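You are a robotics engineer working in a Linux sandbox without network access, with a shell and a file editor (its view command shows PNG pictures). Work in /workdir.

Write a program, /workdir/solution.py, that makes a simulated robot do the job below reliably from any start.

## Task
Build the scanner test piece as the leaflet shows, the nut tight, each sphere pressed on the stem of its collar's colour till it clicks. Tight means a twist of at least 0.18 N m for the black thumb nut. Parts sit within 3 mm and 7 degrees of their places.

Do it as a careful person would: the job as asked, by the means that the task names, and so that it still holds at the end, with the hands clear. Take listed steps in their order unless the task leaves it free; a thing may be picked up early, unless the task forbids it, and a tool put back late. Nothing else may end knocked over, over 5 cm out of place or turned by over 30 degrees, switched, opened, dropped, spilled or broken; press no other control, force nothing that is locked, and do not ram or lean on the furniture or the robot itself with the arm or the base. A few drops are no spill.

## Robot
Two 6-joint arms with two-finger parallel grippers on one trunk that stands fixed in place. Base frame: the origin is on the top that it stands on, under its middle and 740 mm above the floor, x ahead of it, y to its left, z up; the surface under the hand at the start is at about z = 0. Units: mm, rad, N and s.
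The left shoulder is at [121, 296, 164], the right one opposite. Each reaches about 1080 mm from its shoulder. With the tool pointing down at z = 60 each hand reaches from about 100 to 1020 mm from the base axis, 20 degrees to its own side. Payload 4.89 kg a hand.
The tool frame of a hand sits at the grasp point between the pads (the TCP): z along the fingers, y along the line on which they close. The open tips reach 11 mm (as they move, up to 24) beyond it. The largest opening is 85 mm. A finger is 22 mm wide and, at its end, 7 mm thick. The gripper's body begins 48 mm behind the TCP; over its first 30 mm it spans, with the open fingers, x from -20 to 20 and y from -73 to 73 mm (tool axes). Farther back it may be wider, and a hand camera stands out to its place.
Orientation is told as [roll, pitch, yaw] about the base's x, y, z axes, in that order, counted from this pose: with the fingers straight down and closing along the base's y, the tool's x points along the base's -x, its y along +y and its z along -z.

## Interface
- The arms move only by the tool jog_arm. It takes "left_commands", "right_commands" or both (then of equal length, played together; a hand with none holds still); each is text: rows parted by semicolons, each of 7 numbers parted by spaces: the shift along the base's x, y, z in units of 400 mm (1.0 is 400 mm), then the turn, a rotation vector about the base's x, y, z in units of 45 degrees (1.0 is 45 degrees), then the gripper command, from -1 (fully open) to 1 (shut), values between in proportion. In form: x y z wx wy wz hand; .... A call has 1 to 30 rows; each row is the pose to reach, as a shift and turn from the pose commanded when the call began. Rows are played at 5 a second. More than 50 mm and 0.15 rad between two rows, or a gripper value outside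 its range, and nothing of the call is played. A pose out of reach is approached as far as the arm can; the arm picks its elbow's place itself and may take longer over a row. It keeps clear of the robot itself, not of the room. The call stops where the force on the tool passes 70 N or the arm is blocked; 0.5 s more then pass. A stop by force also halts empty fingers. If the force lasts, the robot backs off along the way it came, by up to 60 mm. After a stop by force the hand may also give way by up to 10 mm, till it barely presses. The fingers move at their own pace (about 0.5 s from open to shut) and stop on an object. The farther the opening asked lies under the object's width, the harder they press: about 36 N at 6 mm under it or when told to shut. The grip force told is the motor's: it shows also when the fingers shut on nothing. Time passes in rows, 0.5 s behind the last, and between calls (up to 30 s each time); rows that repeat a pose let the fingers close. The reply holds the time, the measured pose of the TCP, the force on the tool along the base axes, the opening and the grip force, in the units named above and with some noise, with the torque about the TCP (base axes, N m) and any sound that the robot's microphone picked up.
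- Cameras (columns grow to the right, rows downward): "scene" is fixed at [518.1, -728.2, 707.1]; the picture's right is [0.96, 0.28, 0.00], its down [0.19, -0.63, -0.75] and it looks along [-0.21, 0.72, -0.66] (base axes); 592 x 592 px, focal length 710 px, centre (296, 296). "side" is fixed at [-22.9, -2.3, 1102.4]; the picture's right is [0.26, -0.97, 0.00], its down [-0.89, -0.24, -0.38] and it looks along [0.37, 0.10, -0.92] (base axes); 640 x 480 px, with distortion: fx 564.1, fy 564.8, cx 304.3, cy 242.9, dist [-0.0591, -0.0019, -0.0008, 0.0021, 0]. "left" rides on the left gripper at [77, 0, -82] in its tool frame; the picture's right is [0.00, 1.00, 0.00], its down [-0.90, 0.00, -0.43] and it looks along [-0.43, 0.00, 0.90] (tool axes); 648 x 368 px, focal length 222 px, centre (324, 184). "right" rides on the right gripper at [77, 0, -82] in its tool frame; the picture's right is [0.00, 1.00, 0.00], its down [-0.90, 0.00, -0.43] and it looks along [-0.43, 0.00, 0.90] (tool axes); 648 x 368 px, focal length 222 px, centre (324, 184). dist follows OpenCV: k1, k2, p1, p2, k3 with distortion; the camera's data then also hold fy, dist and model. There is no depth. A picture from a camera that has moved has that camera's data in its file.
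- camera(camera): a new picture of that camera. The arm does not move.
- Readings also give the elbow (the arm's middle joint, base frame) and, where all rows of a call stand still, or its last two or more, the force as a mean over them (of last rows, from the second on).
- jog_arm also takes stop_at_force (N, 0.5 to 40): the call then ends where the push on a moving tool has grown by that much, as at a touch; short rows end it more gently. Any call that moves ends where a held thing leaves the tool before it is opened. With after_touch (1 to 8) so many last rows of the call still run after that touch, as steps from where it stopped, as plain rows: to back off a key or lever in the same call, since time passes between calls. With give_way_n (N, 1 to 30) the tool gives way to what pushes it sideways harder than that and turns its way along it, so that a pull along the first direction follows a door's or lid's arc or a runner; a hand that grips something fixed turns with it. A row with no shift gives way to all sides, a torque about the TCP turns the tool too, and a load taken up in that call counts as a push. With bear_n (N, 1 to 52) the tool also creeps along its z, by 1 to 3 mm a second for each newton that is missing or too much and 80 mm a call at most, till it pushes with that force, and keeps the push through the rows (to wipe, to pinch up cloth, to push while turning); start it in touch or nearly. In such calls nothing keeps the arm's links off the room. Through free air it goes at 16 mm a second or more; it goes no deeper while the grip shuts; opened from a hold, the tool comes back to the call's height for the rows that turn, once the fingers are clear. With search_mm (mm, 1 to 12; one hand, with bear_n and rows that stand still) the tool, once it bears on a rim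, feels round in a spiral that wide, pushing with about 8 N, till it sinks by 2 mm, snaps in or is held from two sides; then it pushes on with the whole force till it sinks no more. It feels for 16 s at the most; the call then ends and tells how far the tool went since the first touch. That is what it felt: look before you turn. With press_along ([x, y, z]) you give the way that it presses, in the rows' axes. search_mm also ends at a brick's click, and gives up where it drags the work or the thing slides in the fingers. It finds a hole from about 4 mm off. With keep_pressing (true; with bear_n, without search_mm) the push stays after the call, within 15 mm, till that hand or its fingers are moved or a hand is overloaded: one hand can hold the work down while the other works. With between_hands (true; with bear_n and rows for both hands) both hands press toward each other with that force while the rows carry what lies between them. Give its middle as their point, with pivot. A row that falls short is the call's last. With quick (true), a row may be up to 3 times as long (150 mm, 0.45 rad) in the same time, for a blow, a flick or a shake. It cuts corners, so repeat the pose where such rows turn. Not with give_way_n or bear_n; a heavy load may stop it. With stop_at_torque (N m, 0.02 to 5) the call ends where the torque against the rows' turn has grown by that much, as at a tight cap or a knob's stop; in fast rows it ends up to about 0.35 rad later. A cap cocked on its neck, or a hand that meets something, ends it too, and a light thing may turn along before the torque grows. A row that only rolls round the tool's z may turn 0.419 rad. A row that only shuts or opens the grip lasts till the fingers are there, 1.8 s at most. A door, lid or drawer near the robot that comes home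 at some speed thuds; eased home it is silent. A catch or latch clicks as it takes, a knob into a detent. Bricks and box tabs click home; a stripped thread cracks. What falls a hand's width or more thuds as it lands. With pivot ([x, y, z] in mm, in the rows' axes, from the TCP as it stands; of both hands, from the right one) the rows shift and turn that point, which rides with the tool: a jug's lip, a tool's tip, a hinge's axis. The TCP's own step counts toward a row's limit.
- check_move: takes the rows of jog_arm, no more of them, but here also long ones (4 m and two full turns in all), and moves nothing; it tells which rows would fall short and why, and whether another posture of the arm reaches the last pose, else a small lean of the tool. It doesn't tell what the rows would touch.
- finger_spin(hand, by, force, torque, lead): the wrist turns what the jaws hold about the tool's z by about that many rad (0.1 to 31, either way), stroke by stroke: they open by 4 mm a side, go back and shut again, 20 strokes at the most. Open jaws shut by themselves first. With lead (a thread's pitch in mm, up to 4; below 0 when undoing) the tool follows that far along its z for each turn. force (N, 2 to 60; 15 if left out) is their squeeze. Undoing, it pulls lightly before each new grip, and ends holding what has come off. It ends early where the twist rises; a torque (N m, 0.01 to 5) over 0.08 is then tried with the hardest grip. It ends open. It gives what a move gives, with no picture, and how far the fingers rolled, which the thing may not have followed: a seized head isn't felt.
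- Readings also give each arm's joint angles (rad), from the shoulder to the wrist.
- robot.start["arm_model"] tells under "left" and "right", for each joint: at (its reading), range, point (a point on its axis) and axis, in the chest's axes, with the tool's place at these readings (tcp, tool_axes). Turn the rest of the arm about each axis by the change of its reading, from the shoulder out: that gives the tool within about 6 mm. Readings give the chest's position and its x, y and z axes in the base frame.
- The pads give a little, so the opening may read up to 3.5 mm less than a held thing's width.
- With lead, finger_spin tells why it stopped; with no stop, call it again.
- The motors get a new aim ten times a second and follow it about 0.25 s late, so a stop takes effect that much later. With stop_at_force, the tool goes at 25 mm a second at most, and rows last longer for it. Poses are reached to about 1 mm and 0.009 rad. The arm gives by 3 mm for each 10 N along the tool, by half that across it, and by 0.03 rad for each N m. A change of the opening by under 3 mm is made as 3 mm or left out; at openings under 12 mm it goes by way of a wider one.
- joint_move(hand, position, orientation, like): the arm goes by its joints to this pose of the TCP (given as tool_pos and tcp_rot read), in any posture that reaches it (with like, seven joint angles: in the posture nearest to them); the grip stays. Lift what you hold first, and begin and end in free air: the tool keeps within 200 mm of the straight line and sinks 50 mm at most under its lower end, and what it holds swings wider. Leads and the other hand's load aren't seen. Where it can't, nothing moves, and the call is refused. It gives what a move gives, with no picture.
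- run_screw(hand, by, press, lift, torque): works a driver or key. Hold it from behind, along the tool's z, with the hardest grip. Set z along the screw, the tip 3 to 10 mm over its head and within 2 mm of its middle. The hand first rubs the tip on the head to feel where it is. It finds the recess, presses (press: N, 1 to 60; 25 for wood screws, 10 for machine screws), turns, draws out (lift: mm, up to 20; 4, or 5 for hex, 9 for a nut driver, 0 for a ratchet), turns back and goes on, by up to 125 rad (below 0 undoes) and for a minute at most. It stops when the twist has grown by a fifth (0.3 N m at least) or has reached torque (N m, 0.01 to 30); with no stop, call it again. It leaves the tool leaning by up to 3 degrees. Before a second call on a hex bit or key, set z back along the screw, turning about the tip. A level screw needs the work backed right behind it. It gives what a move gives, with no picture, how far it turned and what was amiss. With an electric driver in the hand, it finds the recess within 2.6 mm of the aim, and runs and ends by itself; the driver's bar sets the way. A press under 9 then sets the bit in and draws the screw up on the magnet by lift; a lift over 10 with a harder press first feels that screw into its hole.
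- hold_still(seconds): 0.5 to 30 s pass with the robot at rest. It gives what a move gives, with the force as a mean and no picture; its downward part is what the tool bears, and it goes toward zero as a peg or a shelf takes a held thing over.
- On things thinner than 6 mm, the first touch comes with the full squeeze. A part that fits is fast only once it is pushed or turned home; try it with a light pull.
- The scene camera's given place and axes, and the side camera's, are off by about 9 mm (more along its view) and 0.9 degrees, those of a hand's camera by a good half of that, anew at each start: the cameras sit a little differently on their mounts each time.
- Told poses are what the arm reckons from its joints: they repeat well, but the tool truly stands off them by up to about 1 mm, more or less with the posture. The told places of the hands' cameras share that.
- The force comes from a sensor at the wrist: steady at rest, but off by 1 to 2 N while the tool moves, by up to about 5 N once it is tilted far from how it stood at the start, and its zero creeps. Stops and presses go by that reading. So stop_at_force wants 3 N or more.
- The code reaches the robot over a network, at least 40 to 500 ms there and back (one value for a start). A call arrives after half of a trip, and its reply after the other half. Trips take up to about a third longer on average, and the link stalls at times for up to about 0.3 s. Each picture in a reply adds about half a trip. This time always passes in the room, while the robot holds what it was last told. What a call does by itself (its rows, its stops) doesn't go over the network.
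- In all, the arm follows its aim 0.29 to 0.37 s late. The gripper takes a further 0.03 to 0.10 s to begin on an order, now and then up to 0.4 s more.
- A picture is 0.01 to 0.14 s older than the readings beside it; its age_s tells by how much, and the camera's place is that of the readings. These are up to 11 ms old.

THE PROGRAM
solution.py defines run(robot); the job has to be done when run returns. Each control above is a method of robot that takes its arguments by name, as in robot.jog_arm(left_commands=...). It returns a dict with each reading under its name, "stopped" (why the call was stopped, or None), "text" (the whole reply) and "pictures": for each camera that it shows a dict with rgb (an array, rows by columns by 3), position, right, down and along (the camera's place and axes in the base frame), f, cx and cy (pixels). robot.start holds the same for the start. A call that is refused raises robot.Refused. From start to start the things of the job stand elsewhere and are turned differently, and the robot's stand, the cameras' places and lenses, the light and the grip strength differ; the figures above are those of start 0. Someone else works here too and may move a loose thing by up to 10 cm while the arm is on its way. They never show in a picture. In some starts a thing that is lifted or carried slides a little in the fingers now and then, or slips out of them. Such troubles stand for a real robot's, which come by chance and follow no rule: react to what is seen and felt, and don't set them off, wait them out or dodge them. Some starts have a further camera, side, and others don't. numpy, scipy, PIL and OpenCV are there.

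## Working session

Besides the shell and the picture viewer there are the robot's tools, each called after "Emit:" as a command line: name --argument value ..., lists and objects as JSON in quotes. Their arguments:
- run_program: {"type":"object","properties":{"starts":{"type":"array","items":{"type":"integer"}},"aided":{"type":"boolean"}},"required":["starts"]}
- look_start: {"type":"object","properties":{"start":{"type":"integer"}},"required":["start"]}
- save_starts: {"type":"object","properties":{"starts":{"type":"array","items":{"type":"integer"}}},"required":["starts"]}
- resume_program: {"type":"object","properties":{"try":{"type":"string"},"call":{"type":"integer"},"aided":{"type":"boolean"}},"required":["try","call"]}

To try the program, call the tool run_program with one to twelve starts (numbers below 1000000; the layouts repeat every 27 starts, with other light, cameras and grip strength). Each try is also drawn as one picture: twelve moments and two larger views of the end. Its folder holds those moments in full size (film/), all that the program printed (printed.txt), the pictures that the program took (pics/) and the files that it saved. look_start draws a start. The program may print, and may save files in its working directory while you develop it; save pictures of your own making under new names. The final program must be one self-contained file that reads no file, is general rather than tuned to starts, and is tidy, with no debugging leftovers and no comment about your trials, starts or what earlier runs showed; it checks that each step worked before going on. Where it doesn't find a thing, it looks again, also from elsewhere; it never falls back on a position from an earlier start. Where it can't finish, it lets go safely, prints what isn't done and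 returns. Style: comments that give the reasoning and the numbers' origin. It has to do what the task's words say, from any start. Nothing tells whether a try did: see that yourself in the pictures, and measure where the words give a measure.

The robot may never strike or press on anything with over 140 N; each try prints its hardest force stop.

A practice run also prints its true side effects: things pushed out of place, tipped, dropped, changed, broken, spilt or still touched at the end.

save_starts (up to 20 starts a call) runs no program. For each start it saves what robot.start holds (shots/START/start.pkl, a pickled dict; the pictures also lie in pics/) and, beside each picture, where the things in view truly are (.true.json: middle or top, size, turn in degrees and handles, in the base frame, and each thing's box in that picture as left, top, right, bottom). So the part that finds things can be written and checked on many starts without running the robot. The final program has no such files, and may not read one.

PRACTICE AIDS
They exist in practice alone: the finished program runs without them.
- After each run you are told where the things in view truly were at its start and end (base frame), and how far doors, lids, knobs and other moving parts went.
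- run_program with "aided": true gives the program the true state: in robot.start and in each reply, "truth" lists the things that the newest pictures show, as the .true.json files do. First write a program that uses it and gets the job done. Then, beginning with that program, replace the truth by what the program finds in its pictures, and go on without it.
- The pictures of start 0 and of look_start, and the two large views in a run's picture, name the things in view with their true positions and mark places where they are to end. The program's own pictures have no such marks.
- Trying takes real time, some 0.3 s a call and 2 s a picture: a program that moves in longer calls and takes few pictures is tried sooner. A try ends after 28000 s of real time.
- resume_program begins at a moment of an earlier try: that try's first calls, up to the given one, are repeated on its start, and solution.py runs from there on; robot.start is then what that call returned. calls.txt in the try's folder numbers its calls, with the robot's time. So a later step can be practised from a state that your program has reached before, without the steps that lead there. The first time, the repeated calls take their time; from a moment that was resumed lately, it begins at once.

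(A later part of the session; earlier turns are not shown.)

```bash
cd /workdir; cat > ov2.py <<'E'
import json,sys,pickle,glob
from PIL import Image
import numpy as np
T={}
for s in range(0,40):
    th={}
    for f in glob.glob(f'shots/{s}/pics/*.true.json'):
        for t in json.load(open(f))['things']: th[t['name']]=t
    T[s]=th
names=sorted({n for s in T for n in T[s]})
for n in names:
    print(n)
    print('  '+' | '.join(f"{s}:{int(T[s][n]['centre'][0])},{int(T[s][n]['centre'][1])},{int(T[s][n]['centre'][2])} y{int(T[s][n]['yaw'])} t{T[s][n]['tilt']}" for s in T if n in T[s] and s<30))
E
python3 ov2.py
python3 - <<'E'
from PIL import Image
import os
os.makedirs('/workdir/v',exist_ok=True)
for k in range(3):
    W=Image.new('RGB',(592*3,592*3))
    for i in range(9):
        W.paste(Image.open(f'/workdir/shots/{k*9+i}/pics/000_scene.png'),((i%3)*592,(i//3)*592))
    W.save(f'/workdir/v/sc{k}.png')
E
```

```text
black thumb nut
  0:398,-252,17 y105 t0 | 1:433,-133,17 y-125 t0 | 2:227,-197,12 y157 t41 | 3:184,-150,17 y-134 t0 | 4:454,-293,17 y-78 t0 | 5:485,-365,13 y151 t45 | 6:331,-121,17 y-138 t0 | 7:277,-335,13 y-14 t44 | 8:179,-332,13 y-8 t43 | 9:277,-345,17 y-135 t0 | 10:351,-310,17 y-111 t0 | 11:304,-242,17 y167 t0 | 12:329,-225,17 y162 t0 | 13:324,-185,17 y-168 t0 | 14:315,-420,17 y-119 t0 | 15:308,-263,17 y53 t0 | 16:218,-154,17 y126 t0 | 17:429,-445,17 y-109 t0 | 18:231,-327,17 y15 t0 | 19:343,-258,17 y136 t0 | 20:452,-335,12 y106 t37 | 21:172,-304,13 y56 t44 | 22:174,-289,12 y168 t32 | 23:337,-312,17 y-101 t0 | 24:437,-320,17 y150 t0 | 25:226,-252,12 y97 t41 | 26:373,-341,17 y-82 t0 | 27:398,-252,17 y105 t0 | 28:433,-133,17 y-125 t0 | 29:227,-197,12 y157 t41
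blue collar sphere
  0:358,216,32 y-161 t0 | 1:265,318,32 y25 t0 | 2:303,284,32 y27 t0 | 3:191,536,18 y-4 t65 | 4:349,474,32 y100 t0 | 5:389,319,32 y18 t0 | 6:285,338,32 y-109 t0 | 7:324,314,32 y-110 t0 | 8:218,443,32 y145 t0 | 9:279,271,32 y8 t0 | 10:251,263,32 y-35 t0 | 11:272,94,20 y-169 t83 | 12:282,489,18 y73 t66 | 13:293,419,24 y123 t0 | 14:220,308,32 y140 t0 | 15:302,206,32 y-63 t0 | 16:227,387,32 y6 t0 | 17:331,135,32 y-178 t0 | 18:177,314,32 y-147 t0 | 19:335,205,32 y-140 t0 | 20:216,285,32 y-41 t0 | 21:207,144,32 y-59 t0 | 22:239,309,32 y-81 t0 | 23:269,268,32 y-53 t0 | 24:251,437,18 y-145 t65 | 25:344,158,32 y-65 t0 | 26:314,207,32 y179 t0 | 27:358,216,32 y-161 t0 | 28:265,318,32 y25 t0 | 29:303,284,32 y27 t0
blue stem
  0:448,323,62 y-91 t0 | 1:399,367,62 y-90 t0 | 2:449,317,62 y-90 t0 | 3:349,317,62 y-90 t0 | 4:433,434,62 y-86 t0 | 5:440,310,62 y-87 t0 | 6:449,420,62 y-94 t0 | 7:449,367,62 y-90 t0 | 8:399,367,62 y-90 t0 | 9:399,367,62 y-90 t0 | 10:439,302,62 y-90 t0 | 11:392,264,62 y-86 t0 | 12:449,267,62 y-90 t0 | 13:399,310,62 y-89 t0 | 14:403,225,62 y-89 t0 | 15:444,237,62 y-97 t0 | 16:399,317,62 y-90 t0 | 17:449,267,62 y-90 t0 | 18:385,323,62 y-89 t0 | 19:416,261,62 y-85 t0 | 20:399,215,62 y-87 t0 | 21:405,265,62 y-89 t0 | 22:377,335,62 y-91 t0 | 23:449,317,62 y-90 t0 | 24:434,222,62 y-91 t0 | 25:452,258,62 y-93 t0 | 26:449,315,62 y-94 t0 | 27:448,323,62 y-91 t0 | 28:399,367,62 y-90 t0 | 29:449,317,62 y-90 t0
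gauge cone
  0:216,-196,27 y-38 t17 | 1:170,-277,27 y-87 t16 | 2:273,-282,30 y37 t0 | 3:181,-338,30 y168 t0 | 4:353,-186,30 y-7 t0 | 5:294,-236,30 y25 t0 | 6:349,-212,30 y38 t0 | 7:345,-322,30 y85 t0 | 8:172,-249,27 y34 t15 | 9:196,-215,30 y-59 t0 | 10:231,-386,30 y-166 t0 | 11:217,-426,30 y6 t0 | 12:336,-389,30 y45 t0 | 13:173,-249,28 y42 t21 | 14:422,-394,30 y17 t0 | 15:361,-497,27 y-138 t18 | 16:450,-375,27 y18 t18 | 17:267,-366,30 y30 t0 | 18:301,-351,30 y-40 t0 | 19:452,-293,30 y-63 t0 | 20:368,-460,30 y-135 t0 | 21:216,-409,30 y-60 t0 | 22:430,-327,30 y-109 t0 | 23:254,-376,30 y31 t0 | 24:217,-416,27 y-62 t15 | 25:480,-441,30 y-147 t0 | 26:426,-359,30 y-84 t0 | 27:216,-196,27 y-38 t17 | 28:170,-277,27 y-87 t16 | 29:273,-282,30 y37 t0
gauge parts board
  2:364,-270,4 y-90 t0 | 5:355,-263,4 y-94 t0 | 7:364,-209,4 y-87 t0 | 10:356,-296,4 y-95 t0 | 16:313,-264,4 y-92 t0 | 18:319,-269,4 y-92 t0 | 20:314,-370,4 y-90 t0 | 22:313,-272,4 y-86 t0 | 26:359,-276,4 y-86 t0 | 27:356,-243,4 y-94 t0 | 28:314,-220,4 y-90 t0
green collar sphere
  0:293,190,24 y-57 t59 | 1:429,325,25 y179 t84 | 2:303,422,16 y84 t70 | 3:280,385,24 y-98 t70 | 4:401,304,24 y84 t70 | 5:245,157,23 y-71 t40 | 6:400,370,24 y-29 t70 | 7:411,246,24 y17 t70 | 8:520,449,16 y-147 t69 | 9:347,371,24 y-160 t70 | 10:500,361,16 y-96 t70 | 11:189,328,24 y152 t69 | 12:350,140,24 y-106 t70 | 13:355,313,24 y-28 t70 | 14:268,215,24 y-160 t70 | 15:366,241,25 y82 t80 | 16:352,242,24 y-144 t70 | 17:257,171,24 y19 t70 | 18:270,256,24 y59 t70 | 19:335,330,24 y-100 t70 | 20:225,103,24 y139 t69 | 21:496,283,16 y-156 t70 | 22:260,248,24 y-4 t70 | 23:253,364,24 y-98 t70 | 24:260,109,24 y-10 t70 | 25:399,221,24 y-31 t70 | 26:485,269,24 y-93 t70 | 27:293,190,24 y-57 t59 | 28:429,325,25 y179 t84 | 29:303,422,16 y84 t70
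green stem
  0:447,215,53 y-91 t0 | 1:399,259,53 y-90 t0 | 2:449,209,53 y-90 t0 | 3:349,209,53 y-90 t0 | 4:440,326,53 y-86 t0 | 5:444,202,53 y-87 t0 | 6:441,312,53 y-94 t0 | 7:449,259,53 y-90 t0 | 8:399,259,53 y-90 t0 | 9:399,259,53 y-90 t0 | 10:439,194,53 y-90 t0 | 11:399,156,53 y-86 t0 | 12:449,159,53 y-90 t0 | 13:401,202,53 y-89 t0 | 14:405,117,53 y-89 t0 | 15:430,130,53 y-97 t0 | 16:399,209,53 y-90 t0 | 17:449,159,53 y-90 t0 | 18:387,215,53 y-89 t0 | 19:425,153,53 y-85 t0 | 20:404,108,53 y-87 t0 | 21:406,157,53 y-89 t0 | 22:376,227,53 y-91 t0 | 23:449,209,53 y-90 t0 | 24:433,114,53 y-91 t0 | 25:446,150,53 y-93 t0 | 26:442,207,53 y-94 t0 | 27:447,215,53 y-91 t0 | 28:399,259,53 y-90 t0 | 29:449,209,53 y-90 t0
large step plate
  0:240,-266,13 y-6 t0 | 1:337,-288,13 y-174 t0 | 2:444,-229,13 y48 t0 | 3:255,-343,13 y-10 t0 | 4:293,-265,13 y-154 t0 | 5:504,-272,10 y-142 t8 | 6:466,-287,12 y-16 t13 | 7:480,-300,13 y-114 t0 | 8:452,-325,11 y179 t13 | 9:352,-297,13 y-109 t0 | 10:468,-329,13 y-165 t0 | 11:412,-366,13 y147 t0 | 12:397,-236,13 y164 t0 | 13:379,-271,13 y171 t0 | 14:379,-489,12 y21 t11 | 15:468,-421,13 y-66 t0 | 16:251,-234,13 y156 t0 | 17:437,-360,13 y82 t0 | 18:403,-344,13 y-78 t0 | 19:260,-278,13 y-61 t0 | 20:225,-313,13 y161 t0 | 21:341,-250,13 y47 t0 | 22:345,-178,13 y147 t0 | 23:419,-375,13 y-106 t0 | 24:324,-376,13 y-27 t0 | 25:392,-298,13 y7 t0 | 26:234,-263,13 y-172 t0 | 27:240,-266,13 y-6 t0 | 28:337,-288,13 y-174 t0 | 29:444,-229,13 y48 t0
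medium step plate
  0:438,-141,13 y161 t0 | 1:234,-115,13 y159 t0 | 2:453,-380,13 y129 t0 | 3:263,-232,13 y-112 t0 | 4:369,-274,13 y15 t0 | 5:246,-397,9 y100 t10 | 6:259,-161,13 y82 t0 | 7:342,-256,13 y85 t0 | 8:218,-147,13 y0 t0 | 9:193,-304,13 y13 t0 | 10:273,-299,13 y-80 t0 | 11:280,-405,13 y72 t0 | 12:258,-281,13 y29 t0 | 13:256,-373,12 y23 t15 | 14:211,-329,13 y-129 t0 | 15:424,-278,13 y51 t0 | 16:193,-380,11 y-18 t14 | 17:373,-257,13 y-101 t0 | 18:292,-190,13 y-115 t0 | 19:486,-447,11 y1 t16 | 20:317,-309,13 y-18 t0 | 21:297,-375,13 y142 t0 | 22:208,-369,13 y76 t0 | 23:303,-164,13 y-139 t0 | 24:235,-329,13 y-178 t0 | 25:302,-239,13 y8 t0 | 26:432,-245,13 y2 t0 | 27:438,-141,13 y161 t0 | 28:234,-115,13 y159 t0 | 29:453,-380,13 y129 t0
red collar sphere
  0:397,288,20 y-129 t81 | 1:208,285,20 y128 t81 | 2:486,265,20 y-138 t81 | 3:147,225,20 y85 t81 | 4:418,217,12 y-155 t81 | 5:408,205,20 y105 t81 | 6:329,500,20 y-56 t81 | 7:234,212,14 y-106 t105 | 8:283,335,20 y90 t81 | 9:535,301,12 y80 t79 | 10:233,378,20 y-150 t78 | 11:264,324,20 y117 t81 | 12:309,204,20 y-26 t79 | 13:66,287,12 y-55 t81 | 14:210,144,20 y-132 t81 | 15:396,174,20 y166 t81 | 16:523,434,12 y-72 t79 | 17:237,286,20 y-90 t81 | 18:196,251,21 y169 t97 | 19:267,321,20 y87 t81 | 20:434,174,20 y-29 t80 | 21:334,423,12 y35 t81 | 22:216,398,20 y83 t81 | 23:375,200,20 y166 t81 | 24:367,122,20 y57 t88 | 25:411,158,20 y-8 t81 | 26:458,99,12 y-85 t81 | 27:397,288,20 y-129 t81 | 28:208,285,20 y128 t81 | 29:486,265,20 y-138 t81
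red stem
  0:267,398,35 y37 t0 | 1:217,445,35 y-166 t0 | 2:478,415,27 y-104 t0 | 3:227,207,35 y-51 t0 | 4:290,434,35 y121 t0 | 5:220,419,7 y21 t90 | 6:434,389,35 y-51 t0 | 7:467,211,27 y1 t0 | 8:191,252,35 y78 t0 | 9:306,428,35 y-119 t0 | 10:254,165,35 y-107 t0 | 11:328,156,35 y49 t0 | 12:318,108,7 y121 t90 | 13:420,235,35 y78 t0 | 14:368,200,35 y174 t0 | 15:462,110,35 y-177 t0 | 16:430,234,35 y-155 t0 | 17:377,346,35 y32 t0 | 18:415,257,35 y-175 t0 | 19:388,199,35 y-10 t0 | 20:304,81,35 y-134 t0 | 21:330,343,35 y-85 t0 | 22:313,419,35 y37 t0 | 23:236,213,35 y-143 t0 | 24:344,207,35 y-48 t0 | 25:346,230,35 y34 t0 | 26:196,346,8 y81 t90 | 27:267,398,35 y37 t0 | 28:217,445,35 y-166 t0 | 29:478,415,27 y-104 t0
small step plate
  0:268,-359,11 y-35 t16 | 1:450,-239,11 y143 t16 | 2:360,-364,13 y129 t0 | 3:364,-360,11 y61 t16 | 4:497,-218,10 y160 t15 | 5:338,-141,11 y-76 t18 | 6:399,-102,13 y115 t0 | 7:331,-163,13 y-119 t0 | 8:416,-265,13 y-76 t0 | 9:375,-137,13 y-134 t0 | 10:453,-193,13 y46 t0 | 11:429,-259,10 y29 t16 | 12:475,-228,13 y61 t0 | 13:248,-214,13 y150 t0 | 14:319,-289,13 y45 t0 | 15:236,-327,13 y49 t0 | 16:354,-304,13 y139 t0 | 17:240,-217,10 y-117 t13 | 18:204,-382,13 y18 t22 | 19:238,-390,13 y34 t21 | 20:384,-275,13 y176 t0 | 21:426,-236,13 y87 t0 | 22:409,-393,10 y-43 t13 | 23:498,-265,12 y-159 t19 | 24:441,-490,12 y-15 t21 | 25:483,-236,13 y-60 t0 | 26:343,-191,13 y2 t0 | 27:268,-359,11 y-35 t16 | 28:450,-239,11 y143 t16 | 29:360,-364,13 y129 t0
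sphere parts board
  0:363,297,12 y-91 t0 | 1:314,340,12 y-90 t0 | 3:264,290,12 y-90 t0 | 4:350,402,12 y-86 t0 | 6:362,399,12 y-94 t0 | 8:314,340,12 y-90 t0 | 9:314,340,12 y-90 t0 | 11:309,232,12 y-86 t0 | 12:364,240,12 y-90 t0 | 13:314,282,12 y-89 t0 | 14:318,197,12 y-89 t0 | 15:356,221,12 y-97 t0 | 17:364,240,12 y-90 t0 | 19:333,227,12 y-85 t0 | 21:320,237,12 y-89 t0 | 23:364,290,12 y-90 t0 | 24:349,195,12 y-91 t0 | 25:366,236,12 y-93 t0 | 29:364,290,12 y-90 t0
test piece base
  0:286,19,35 y10 t0 | 1:325,69,35 y-91 t0 | 2:292,9,35 y-144 t0 | 3:252,30,35 y-25 t0 | 4:310,94,35 y-28 t0 | 5:279,6,35 y-8 t0 | 6:335,109,35 y-112 t0 | 7:344,64,35 y-178 t0 | 8:221,65,35 y-106 t0 | 9:270,84,35 y164 t0 | 10:303,6,35 y-155 t0 | 11:220,-42,35 y7 t0 | 12:359,-40,35 y-90 t0 | 13:311,-20,35 y-3 t0 | 14:365,-84,35 y90 t0 | 15:349,-80,35 y-94 t0 | 16:234,-27,35 y-3 t0 | 17:329,-35,35 y18 t0 | 18:295,21,35 y-159 t0 | 19:305,-35,35 y19 t0 | 20:284,-94,35 y149 t0 | 21:289,-19,35 y-176 t0 | 22:243,1,35 y-11 t0 | 23:302,-5,35 y178 t0 | 24:305,-98,35 y24 t0 | 25:382,-44,35 y97 t0 | 26:337,-5,35 y3 t0 | 27:286,19,35 y10 t0 | 28:325,69,35 y-91 t0 | 29:292,9,35 y-144 t0
test piece leaflet
  0:623,-72,133 y-94 t0 | 1:578,47,133 y-91 t0 | 2:607,3,133 y-90 t0 | 3:526,-2,133 y-91 t0 | 4:615,146,133 y-90 t0 | 5:608,99,133 y-91 t0 | 6:628,76,133 y-88 t0 | 7:613,12,133 y-89 t0 | 8:563,-36,133 y-90 t0 | 9:569,23,133 y-92 t0 | 10:616,87,133 y-90 t0 | 11:570,-25,133 y-90 t0 | 12:610,-29,133 y-90 t0 | 13:568,24,133 y-88 t0 | 14:569,-119,133 y-91 t0 | 15:626,-120,133 y-90 t0 | 16:571,31,133 y-92 t0 | 17:627,-58,133 y-89 t0 | 18:577,20,133 y-92 t0 | 19:621,-91,133 y-92 t0 | 20:564,-90,133 y-90 t0 | 21:580,-48,133 y-92 t0 | 22:569,26,133 y-89 t0 | 23:608,62,133 y-90 t0 | 24:616,-29,133 y-89 t0 | 25:626,-11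,133 y-89 t0 | 26:619,-12,133 y-92 t0 | 27:623,-72,133 y-94 t0 | 28:578,47,133 y-91 t0 | 29:607,3,133 y-90 t0
yellow collar sphere
  0:319,316,22 y143 t75 | 1:392,537,14 y136 t75 | 2:350,180,22 y-174 t75 | 3:517,334,14 y-35 t74 | 4:474,430,22 y-99 t75 | 5:339,212,22 y-44 t75 | 6:276,487,22 y143 t75 | 7:242,477,14 y40 t75 | 8:263,279,22 y-42 t75 | 9:383,477,14 y26 t75 | 10:413,298,22 y-31 t74 | 11:332,326,22 y-135 t75 | 12:317,280,22 y117 t75 | 13:252,213,22 y-108 t74 | 14:274,171,22 y85 t75 | 15:428,314,22 y127 t75 | 16:292,193,22 y171 t75 | 17:314,269,22 y131 t75 | 18:216,388,22 y71 t75 | 19:289,274,22 y123 t75 | 20:366,149,22 y165 t75 | 21:303,238,22 y-120 t75 | 22:409,502,14 y-100 t75 | 23:357,482,14 y-88 t75 | 24:499,-21,14 y-5 t74 | 25:276,328,22 y-135 t75 | 26:300,293,22 y32 t75 | 27:319,316,22 y143 t75 | 28:392,537,14 y136 t75 | 29:350,180,22 y-174 t75
yellow stem
  0:449,377,44 y-91 t0 | 1:399,421,44 y-90 t0 | 2:449,371,44 y-90 t0 | 3:349,371,44 y-90 t0 | 4:430,488,44 y-86 t0 | 5:437,364,44 y-87 t0 | 6:453,474,44 y-94 t0 | 7:449,421,44 y-90 t0 | 8:399,421,44 y-90 t0 | 9:399,421,44 y-90 t0 | 10:439,356,44 y-90 t0 | 11:389,318,44 y-86 t0 | 12:449,321,44 y-90 t0 | 13:398,364,44 y-89 t0 | 14:402,279,44 y-89 t0 | 15:451,290,44 y-97 t0 | 16:399,371,44 y-90 t0 | 17:449,321,44 y-90 t0 | 18:383,377,44 y-89 t0 | 19:412,315,44 y-85 t0 | 20:396,269,44 y-87 t0 | 21:404,319,44 y-89 t0 | 22:378,389,44 y-91 t0 | 23:449,371,44 y-90 t0 | 24:435,276,44 y-91 t0 | 25:455,312,44 y-93 t0 | 26:452,369,44 y-94 t0 | 27:449,377,44 y-91 t0 | 28:399,421,44 y-90 t0 | 29:449,371,44 y-90 t0
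```

View /workdir/v/sc0.png

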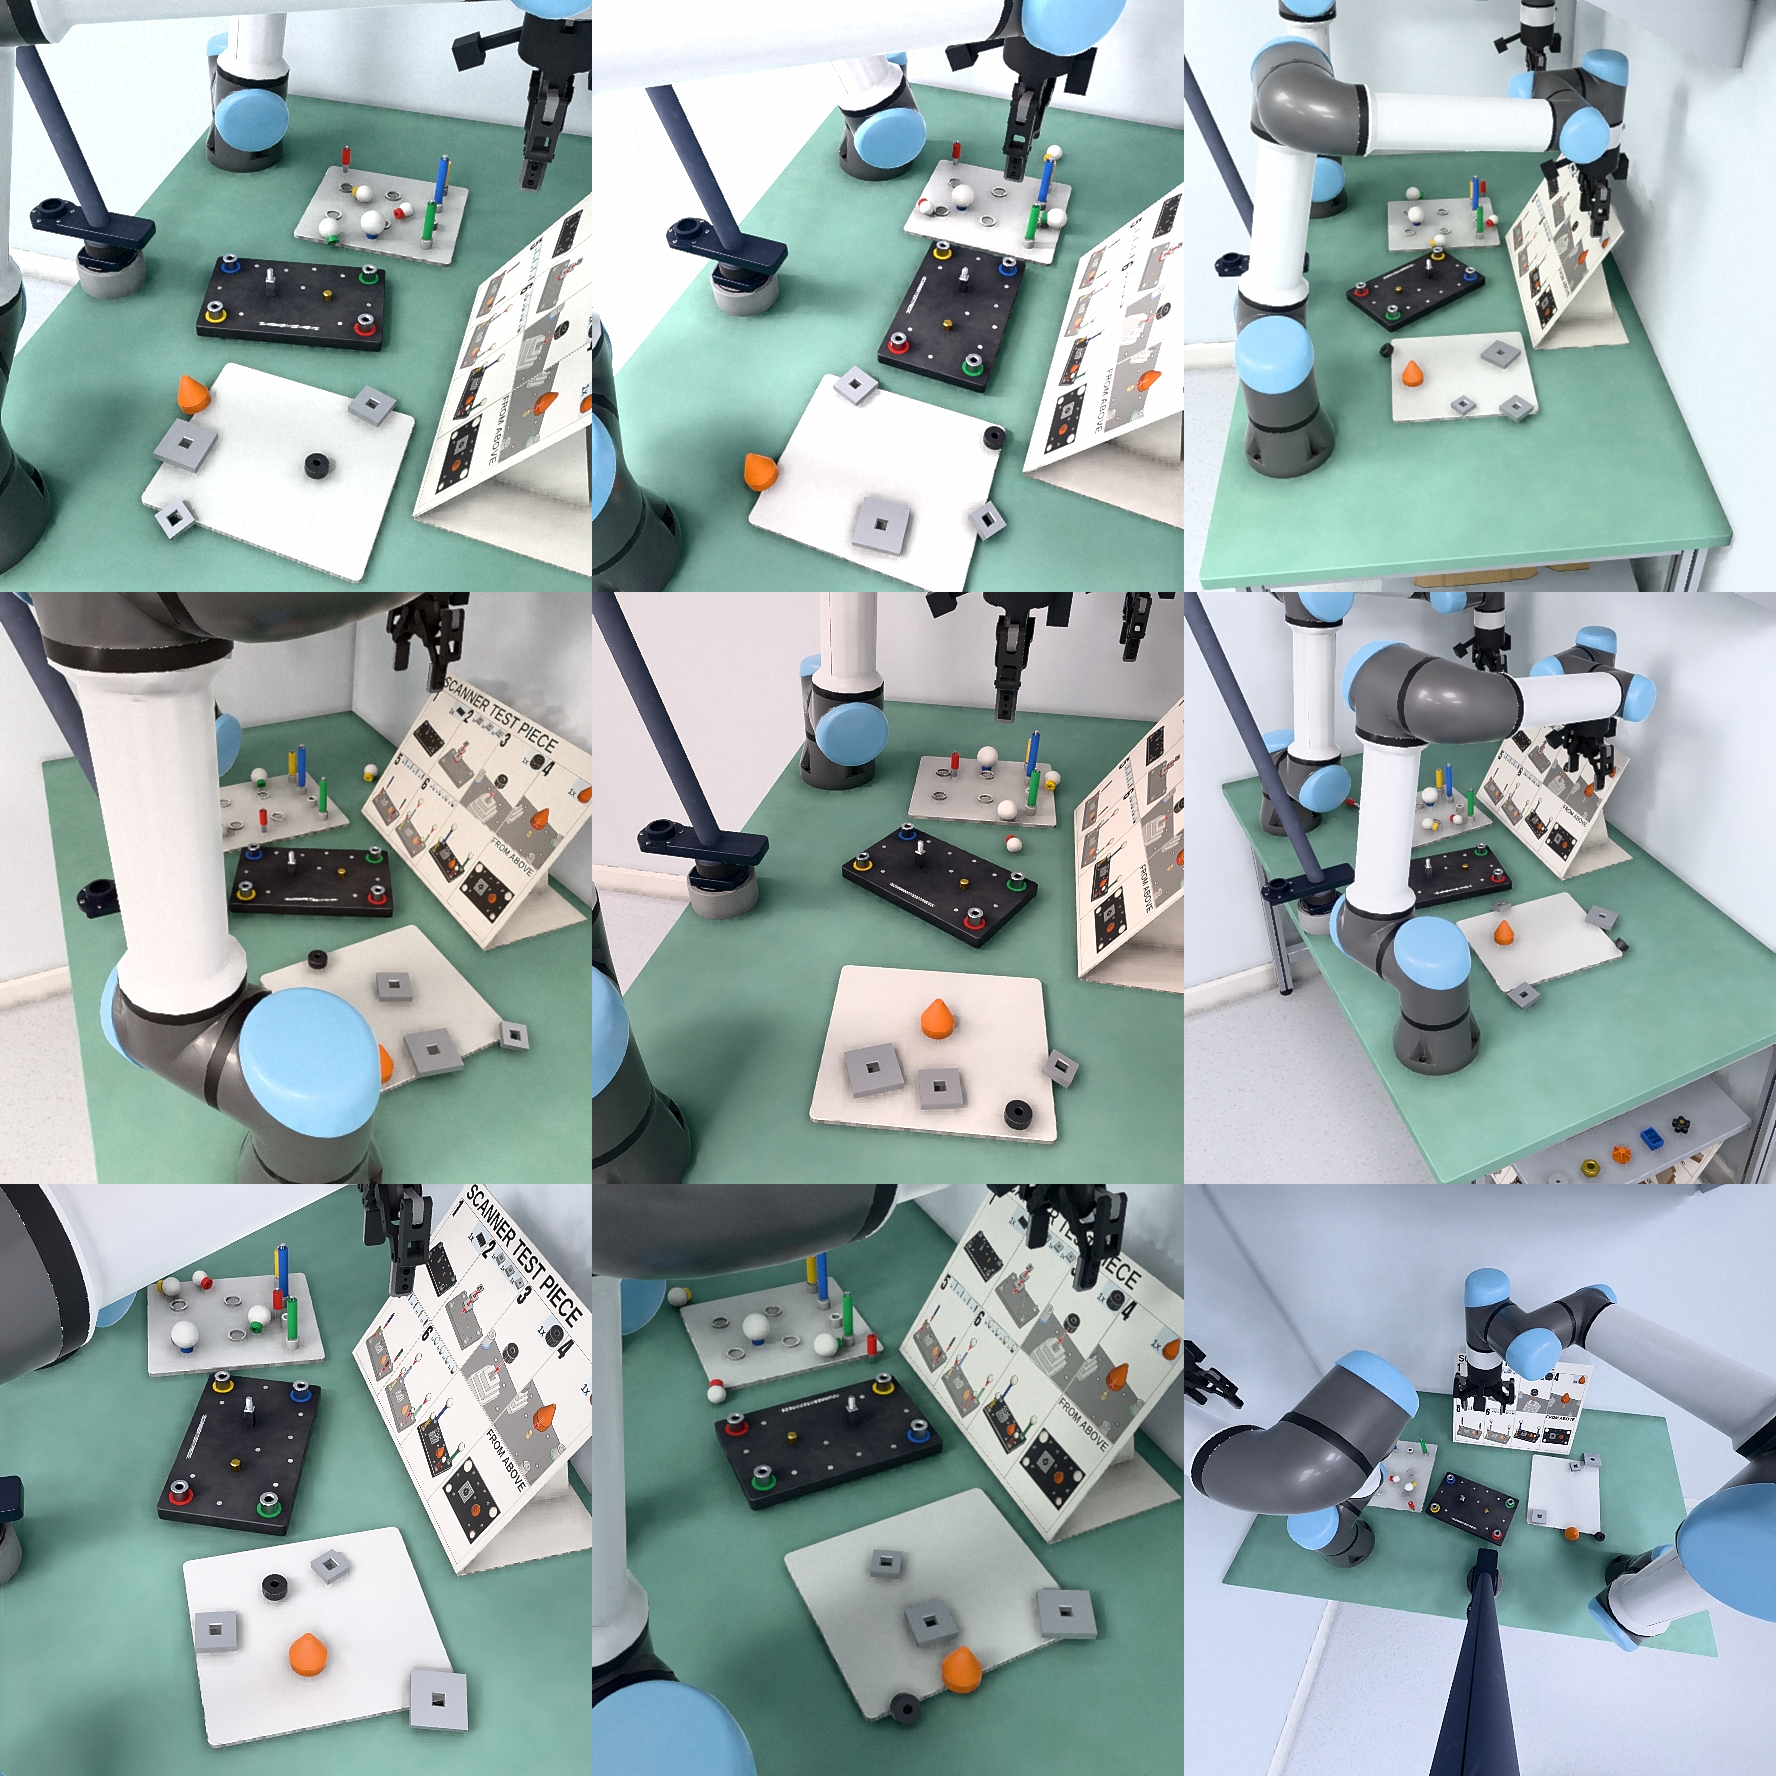

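View /workdir/v/sc1.png

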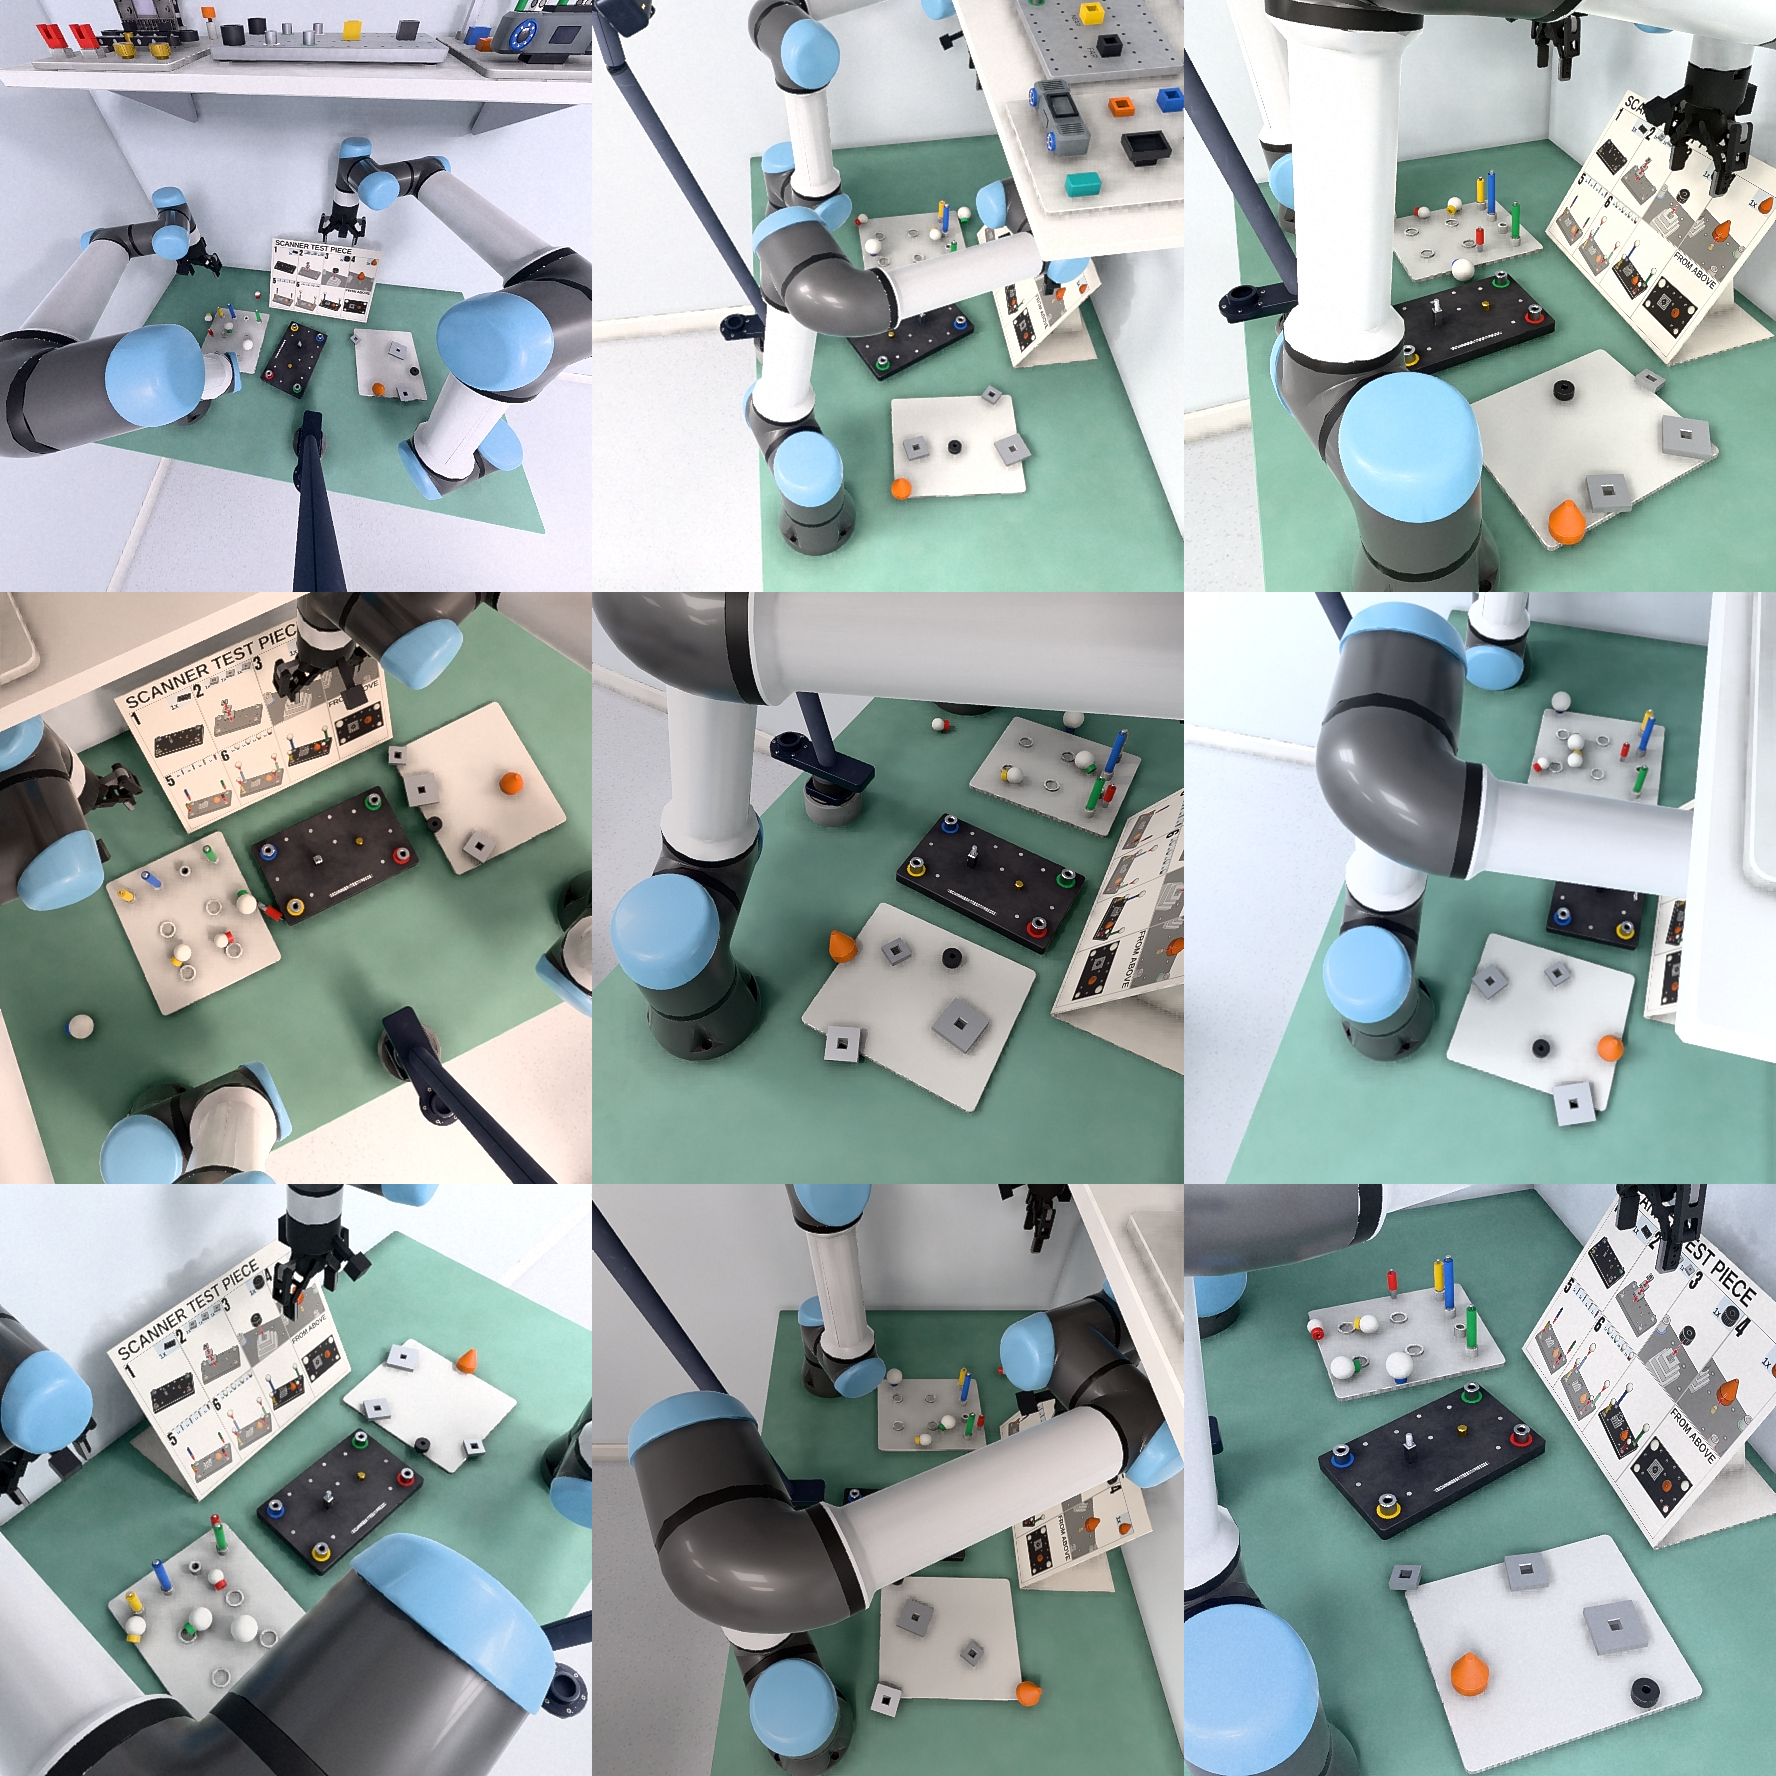

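View /workdir/v/sc2.png

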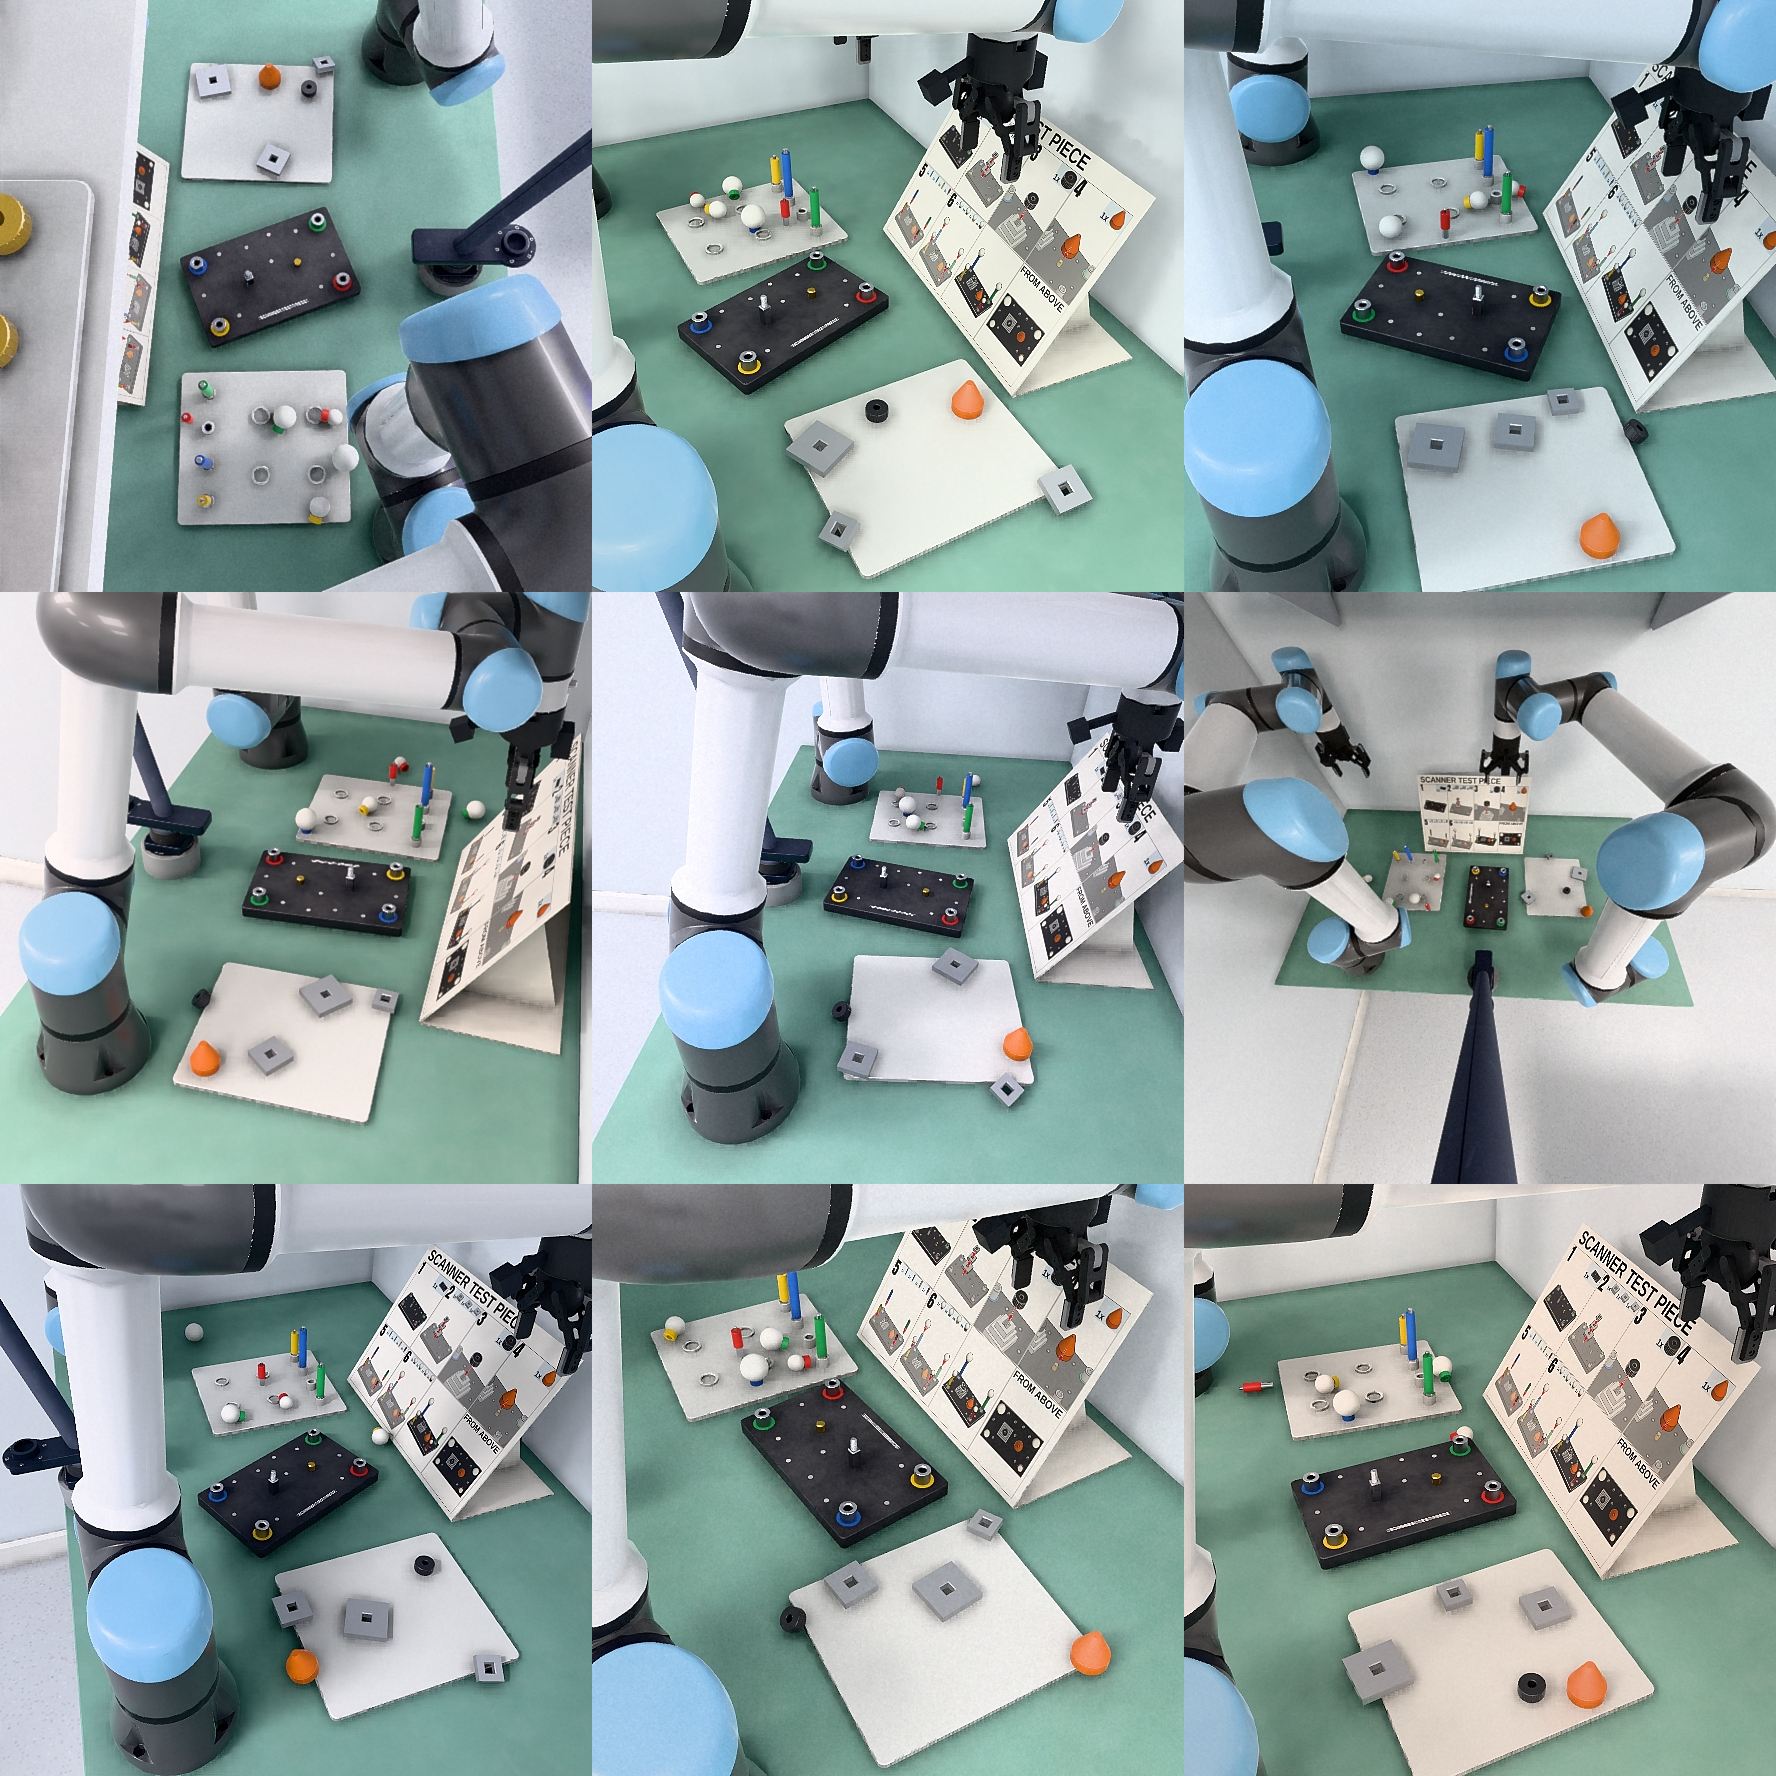

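```bash
cd /workdir; mkdir -p dev; cat > dev/base0.py <<'E'
import numpy as np, time, pickle
from scipy.spatial.transform import Rotation as Rot
from PIL import Image
DOWN = np.diag([-1.0, 1.0, -1.0])
def rv(v): return Rot.from_rotvec(np.asarray(v,float)).as_matrix()
def rpy2R(r): return Rot.from_euler('xyz', r).as_matrix() @ DOWN
def R2rpy(R): return Rot.from_matrix(R @ DOWN.T).as_euler('xyz')
def pose(yaw=0,pitch=0,roll=0): return rpy2R(np.radians([roll,pitch,yaw]))
class Arm:
    def __init__(s, robot, h):
        s.r=robot; s.h=h; s.g=-1.0; s.read(robot.start); s.sync()
    def read(s,o):
        s.o=o; s.p=np.array(o[s.h+'_tool_pos'],float); s.R=rpy2R(o[s.h+'_tcp_rot']); s.F=np.array(o[s.h+'_contact_force']); s.gap=o[s.h+'_finger_gap']
    def sync(s): s.cp=s.p.copy(); s.cR=s.R.copy()
    def rows(s,p,R,g,step,n=None):
        d=np.asarray(p,float)-s.cp; w=Rot.from_matrix(R@s.cR.T).as_rotvec()
        n=n or max(1,int(np.ceil(max(np.linalg.norm(d)/step,np.linalg.norm(w)/0.14))))
        return [np.r_[d*k/n/400,w*k/n/(np.pi/4),g] for k in range(1,n+1)]
    def go(s,p=None,R=None,gap=None,step=45,hold=0,v=False,**kw):
        p=s.cp if p is None else np.asarray(p,float); R=s.cR if R is None else R
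        if gap is not None: s.g=float(np.clip(1-2*gap/85,-1,1))
        rows=s.rows(p,R,s.g,step); rows+= [rows[-1]]*hold
        t=time.time()
        o=s.r.jog_arm(**{s.h+'_commands':';'.join(' '.join('%.5f'%x for x in r) for r in rows)},**kw)
        s.read(o)
        if o['stopped'] or kw: s.sync()
        else: s.cp=p.copy(); s.cR=R.copy()
        print(s.h,'t',o['time_s'],'to',np.round(p,1),'at',s.p,np.round(np.degrees(R2rpy(s.R)),1),'F',s.F,'gap',s.gap,'stop',o['stopped'],list(o['pictures']),'%.1fs'%(time.time()-t))
        if v: print(o['text'])
        return o
    def shot(s,name):
        o=s.r.camera(camera=s.h); P=o['pictures'][s.h]
        pickle.dump({k:(v if k!='pictures' else {h:dict(x) for h,x in v.items()}) for k,v in o.items()},open(name+'.pkl','wb'))
        return P
    def look(s,target,dist,yaw,el):
        # camera looks at target, from direction of elevation el (90 = straight down)
        R=pose(yaw,-(90-el-25.5))
        al=R@np.array([-0.4305,0,0.9026]); c=np.asarray(target)-al*dist
        return c-R@np.array([77,0,-82.]),R
E
cat dev/base0.py > solution.py; cat >> solution.py <<'E'
def run(robot):
    R=Arm(robot,'right'); L=Arm(robot,'left')
    R.go([400,-70,330],v=True)
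    o=robot.camera(camera='right'); print(o['text'], list(o))
    for i,(y,z) in enumerate([(30,190),(-70,190),(-170,190),(30,80),(-70,80),(-170,80)]):
        x=530+z*0.55+ (y+72)*0.07
        p,Rm=R.look([x,y,z],170,-4,45)
        R.go(p,Rm); R.shot(f'leaf{i}')
    R.go([400,-70,330],pose())
E

```

```text
(no output)
```

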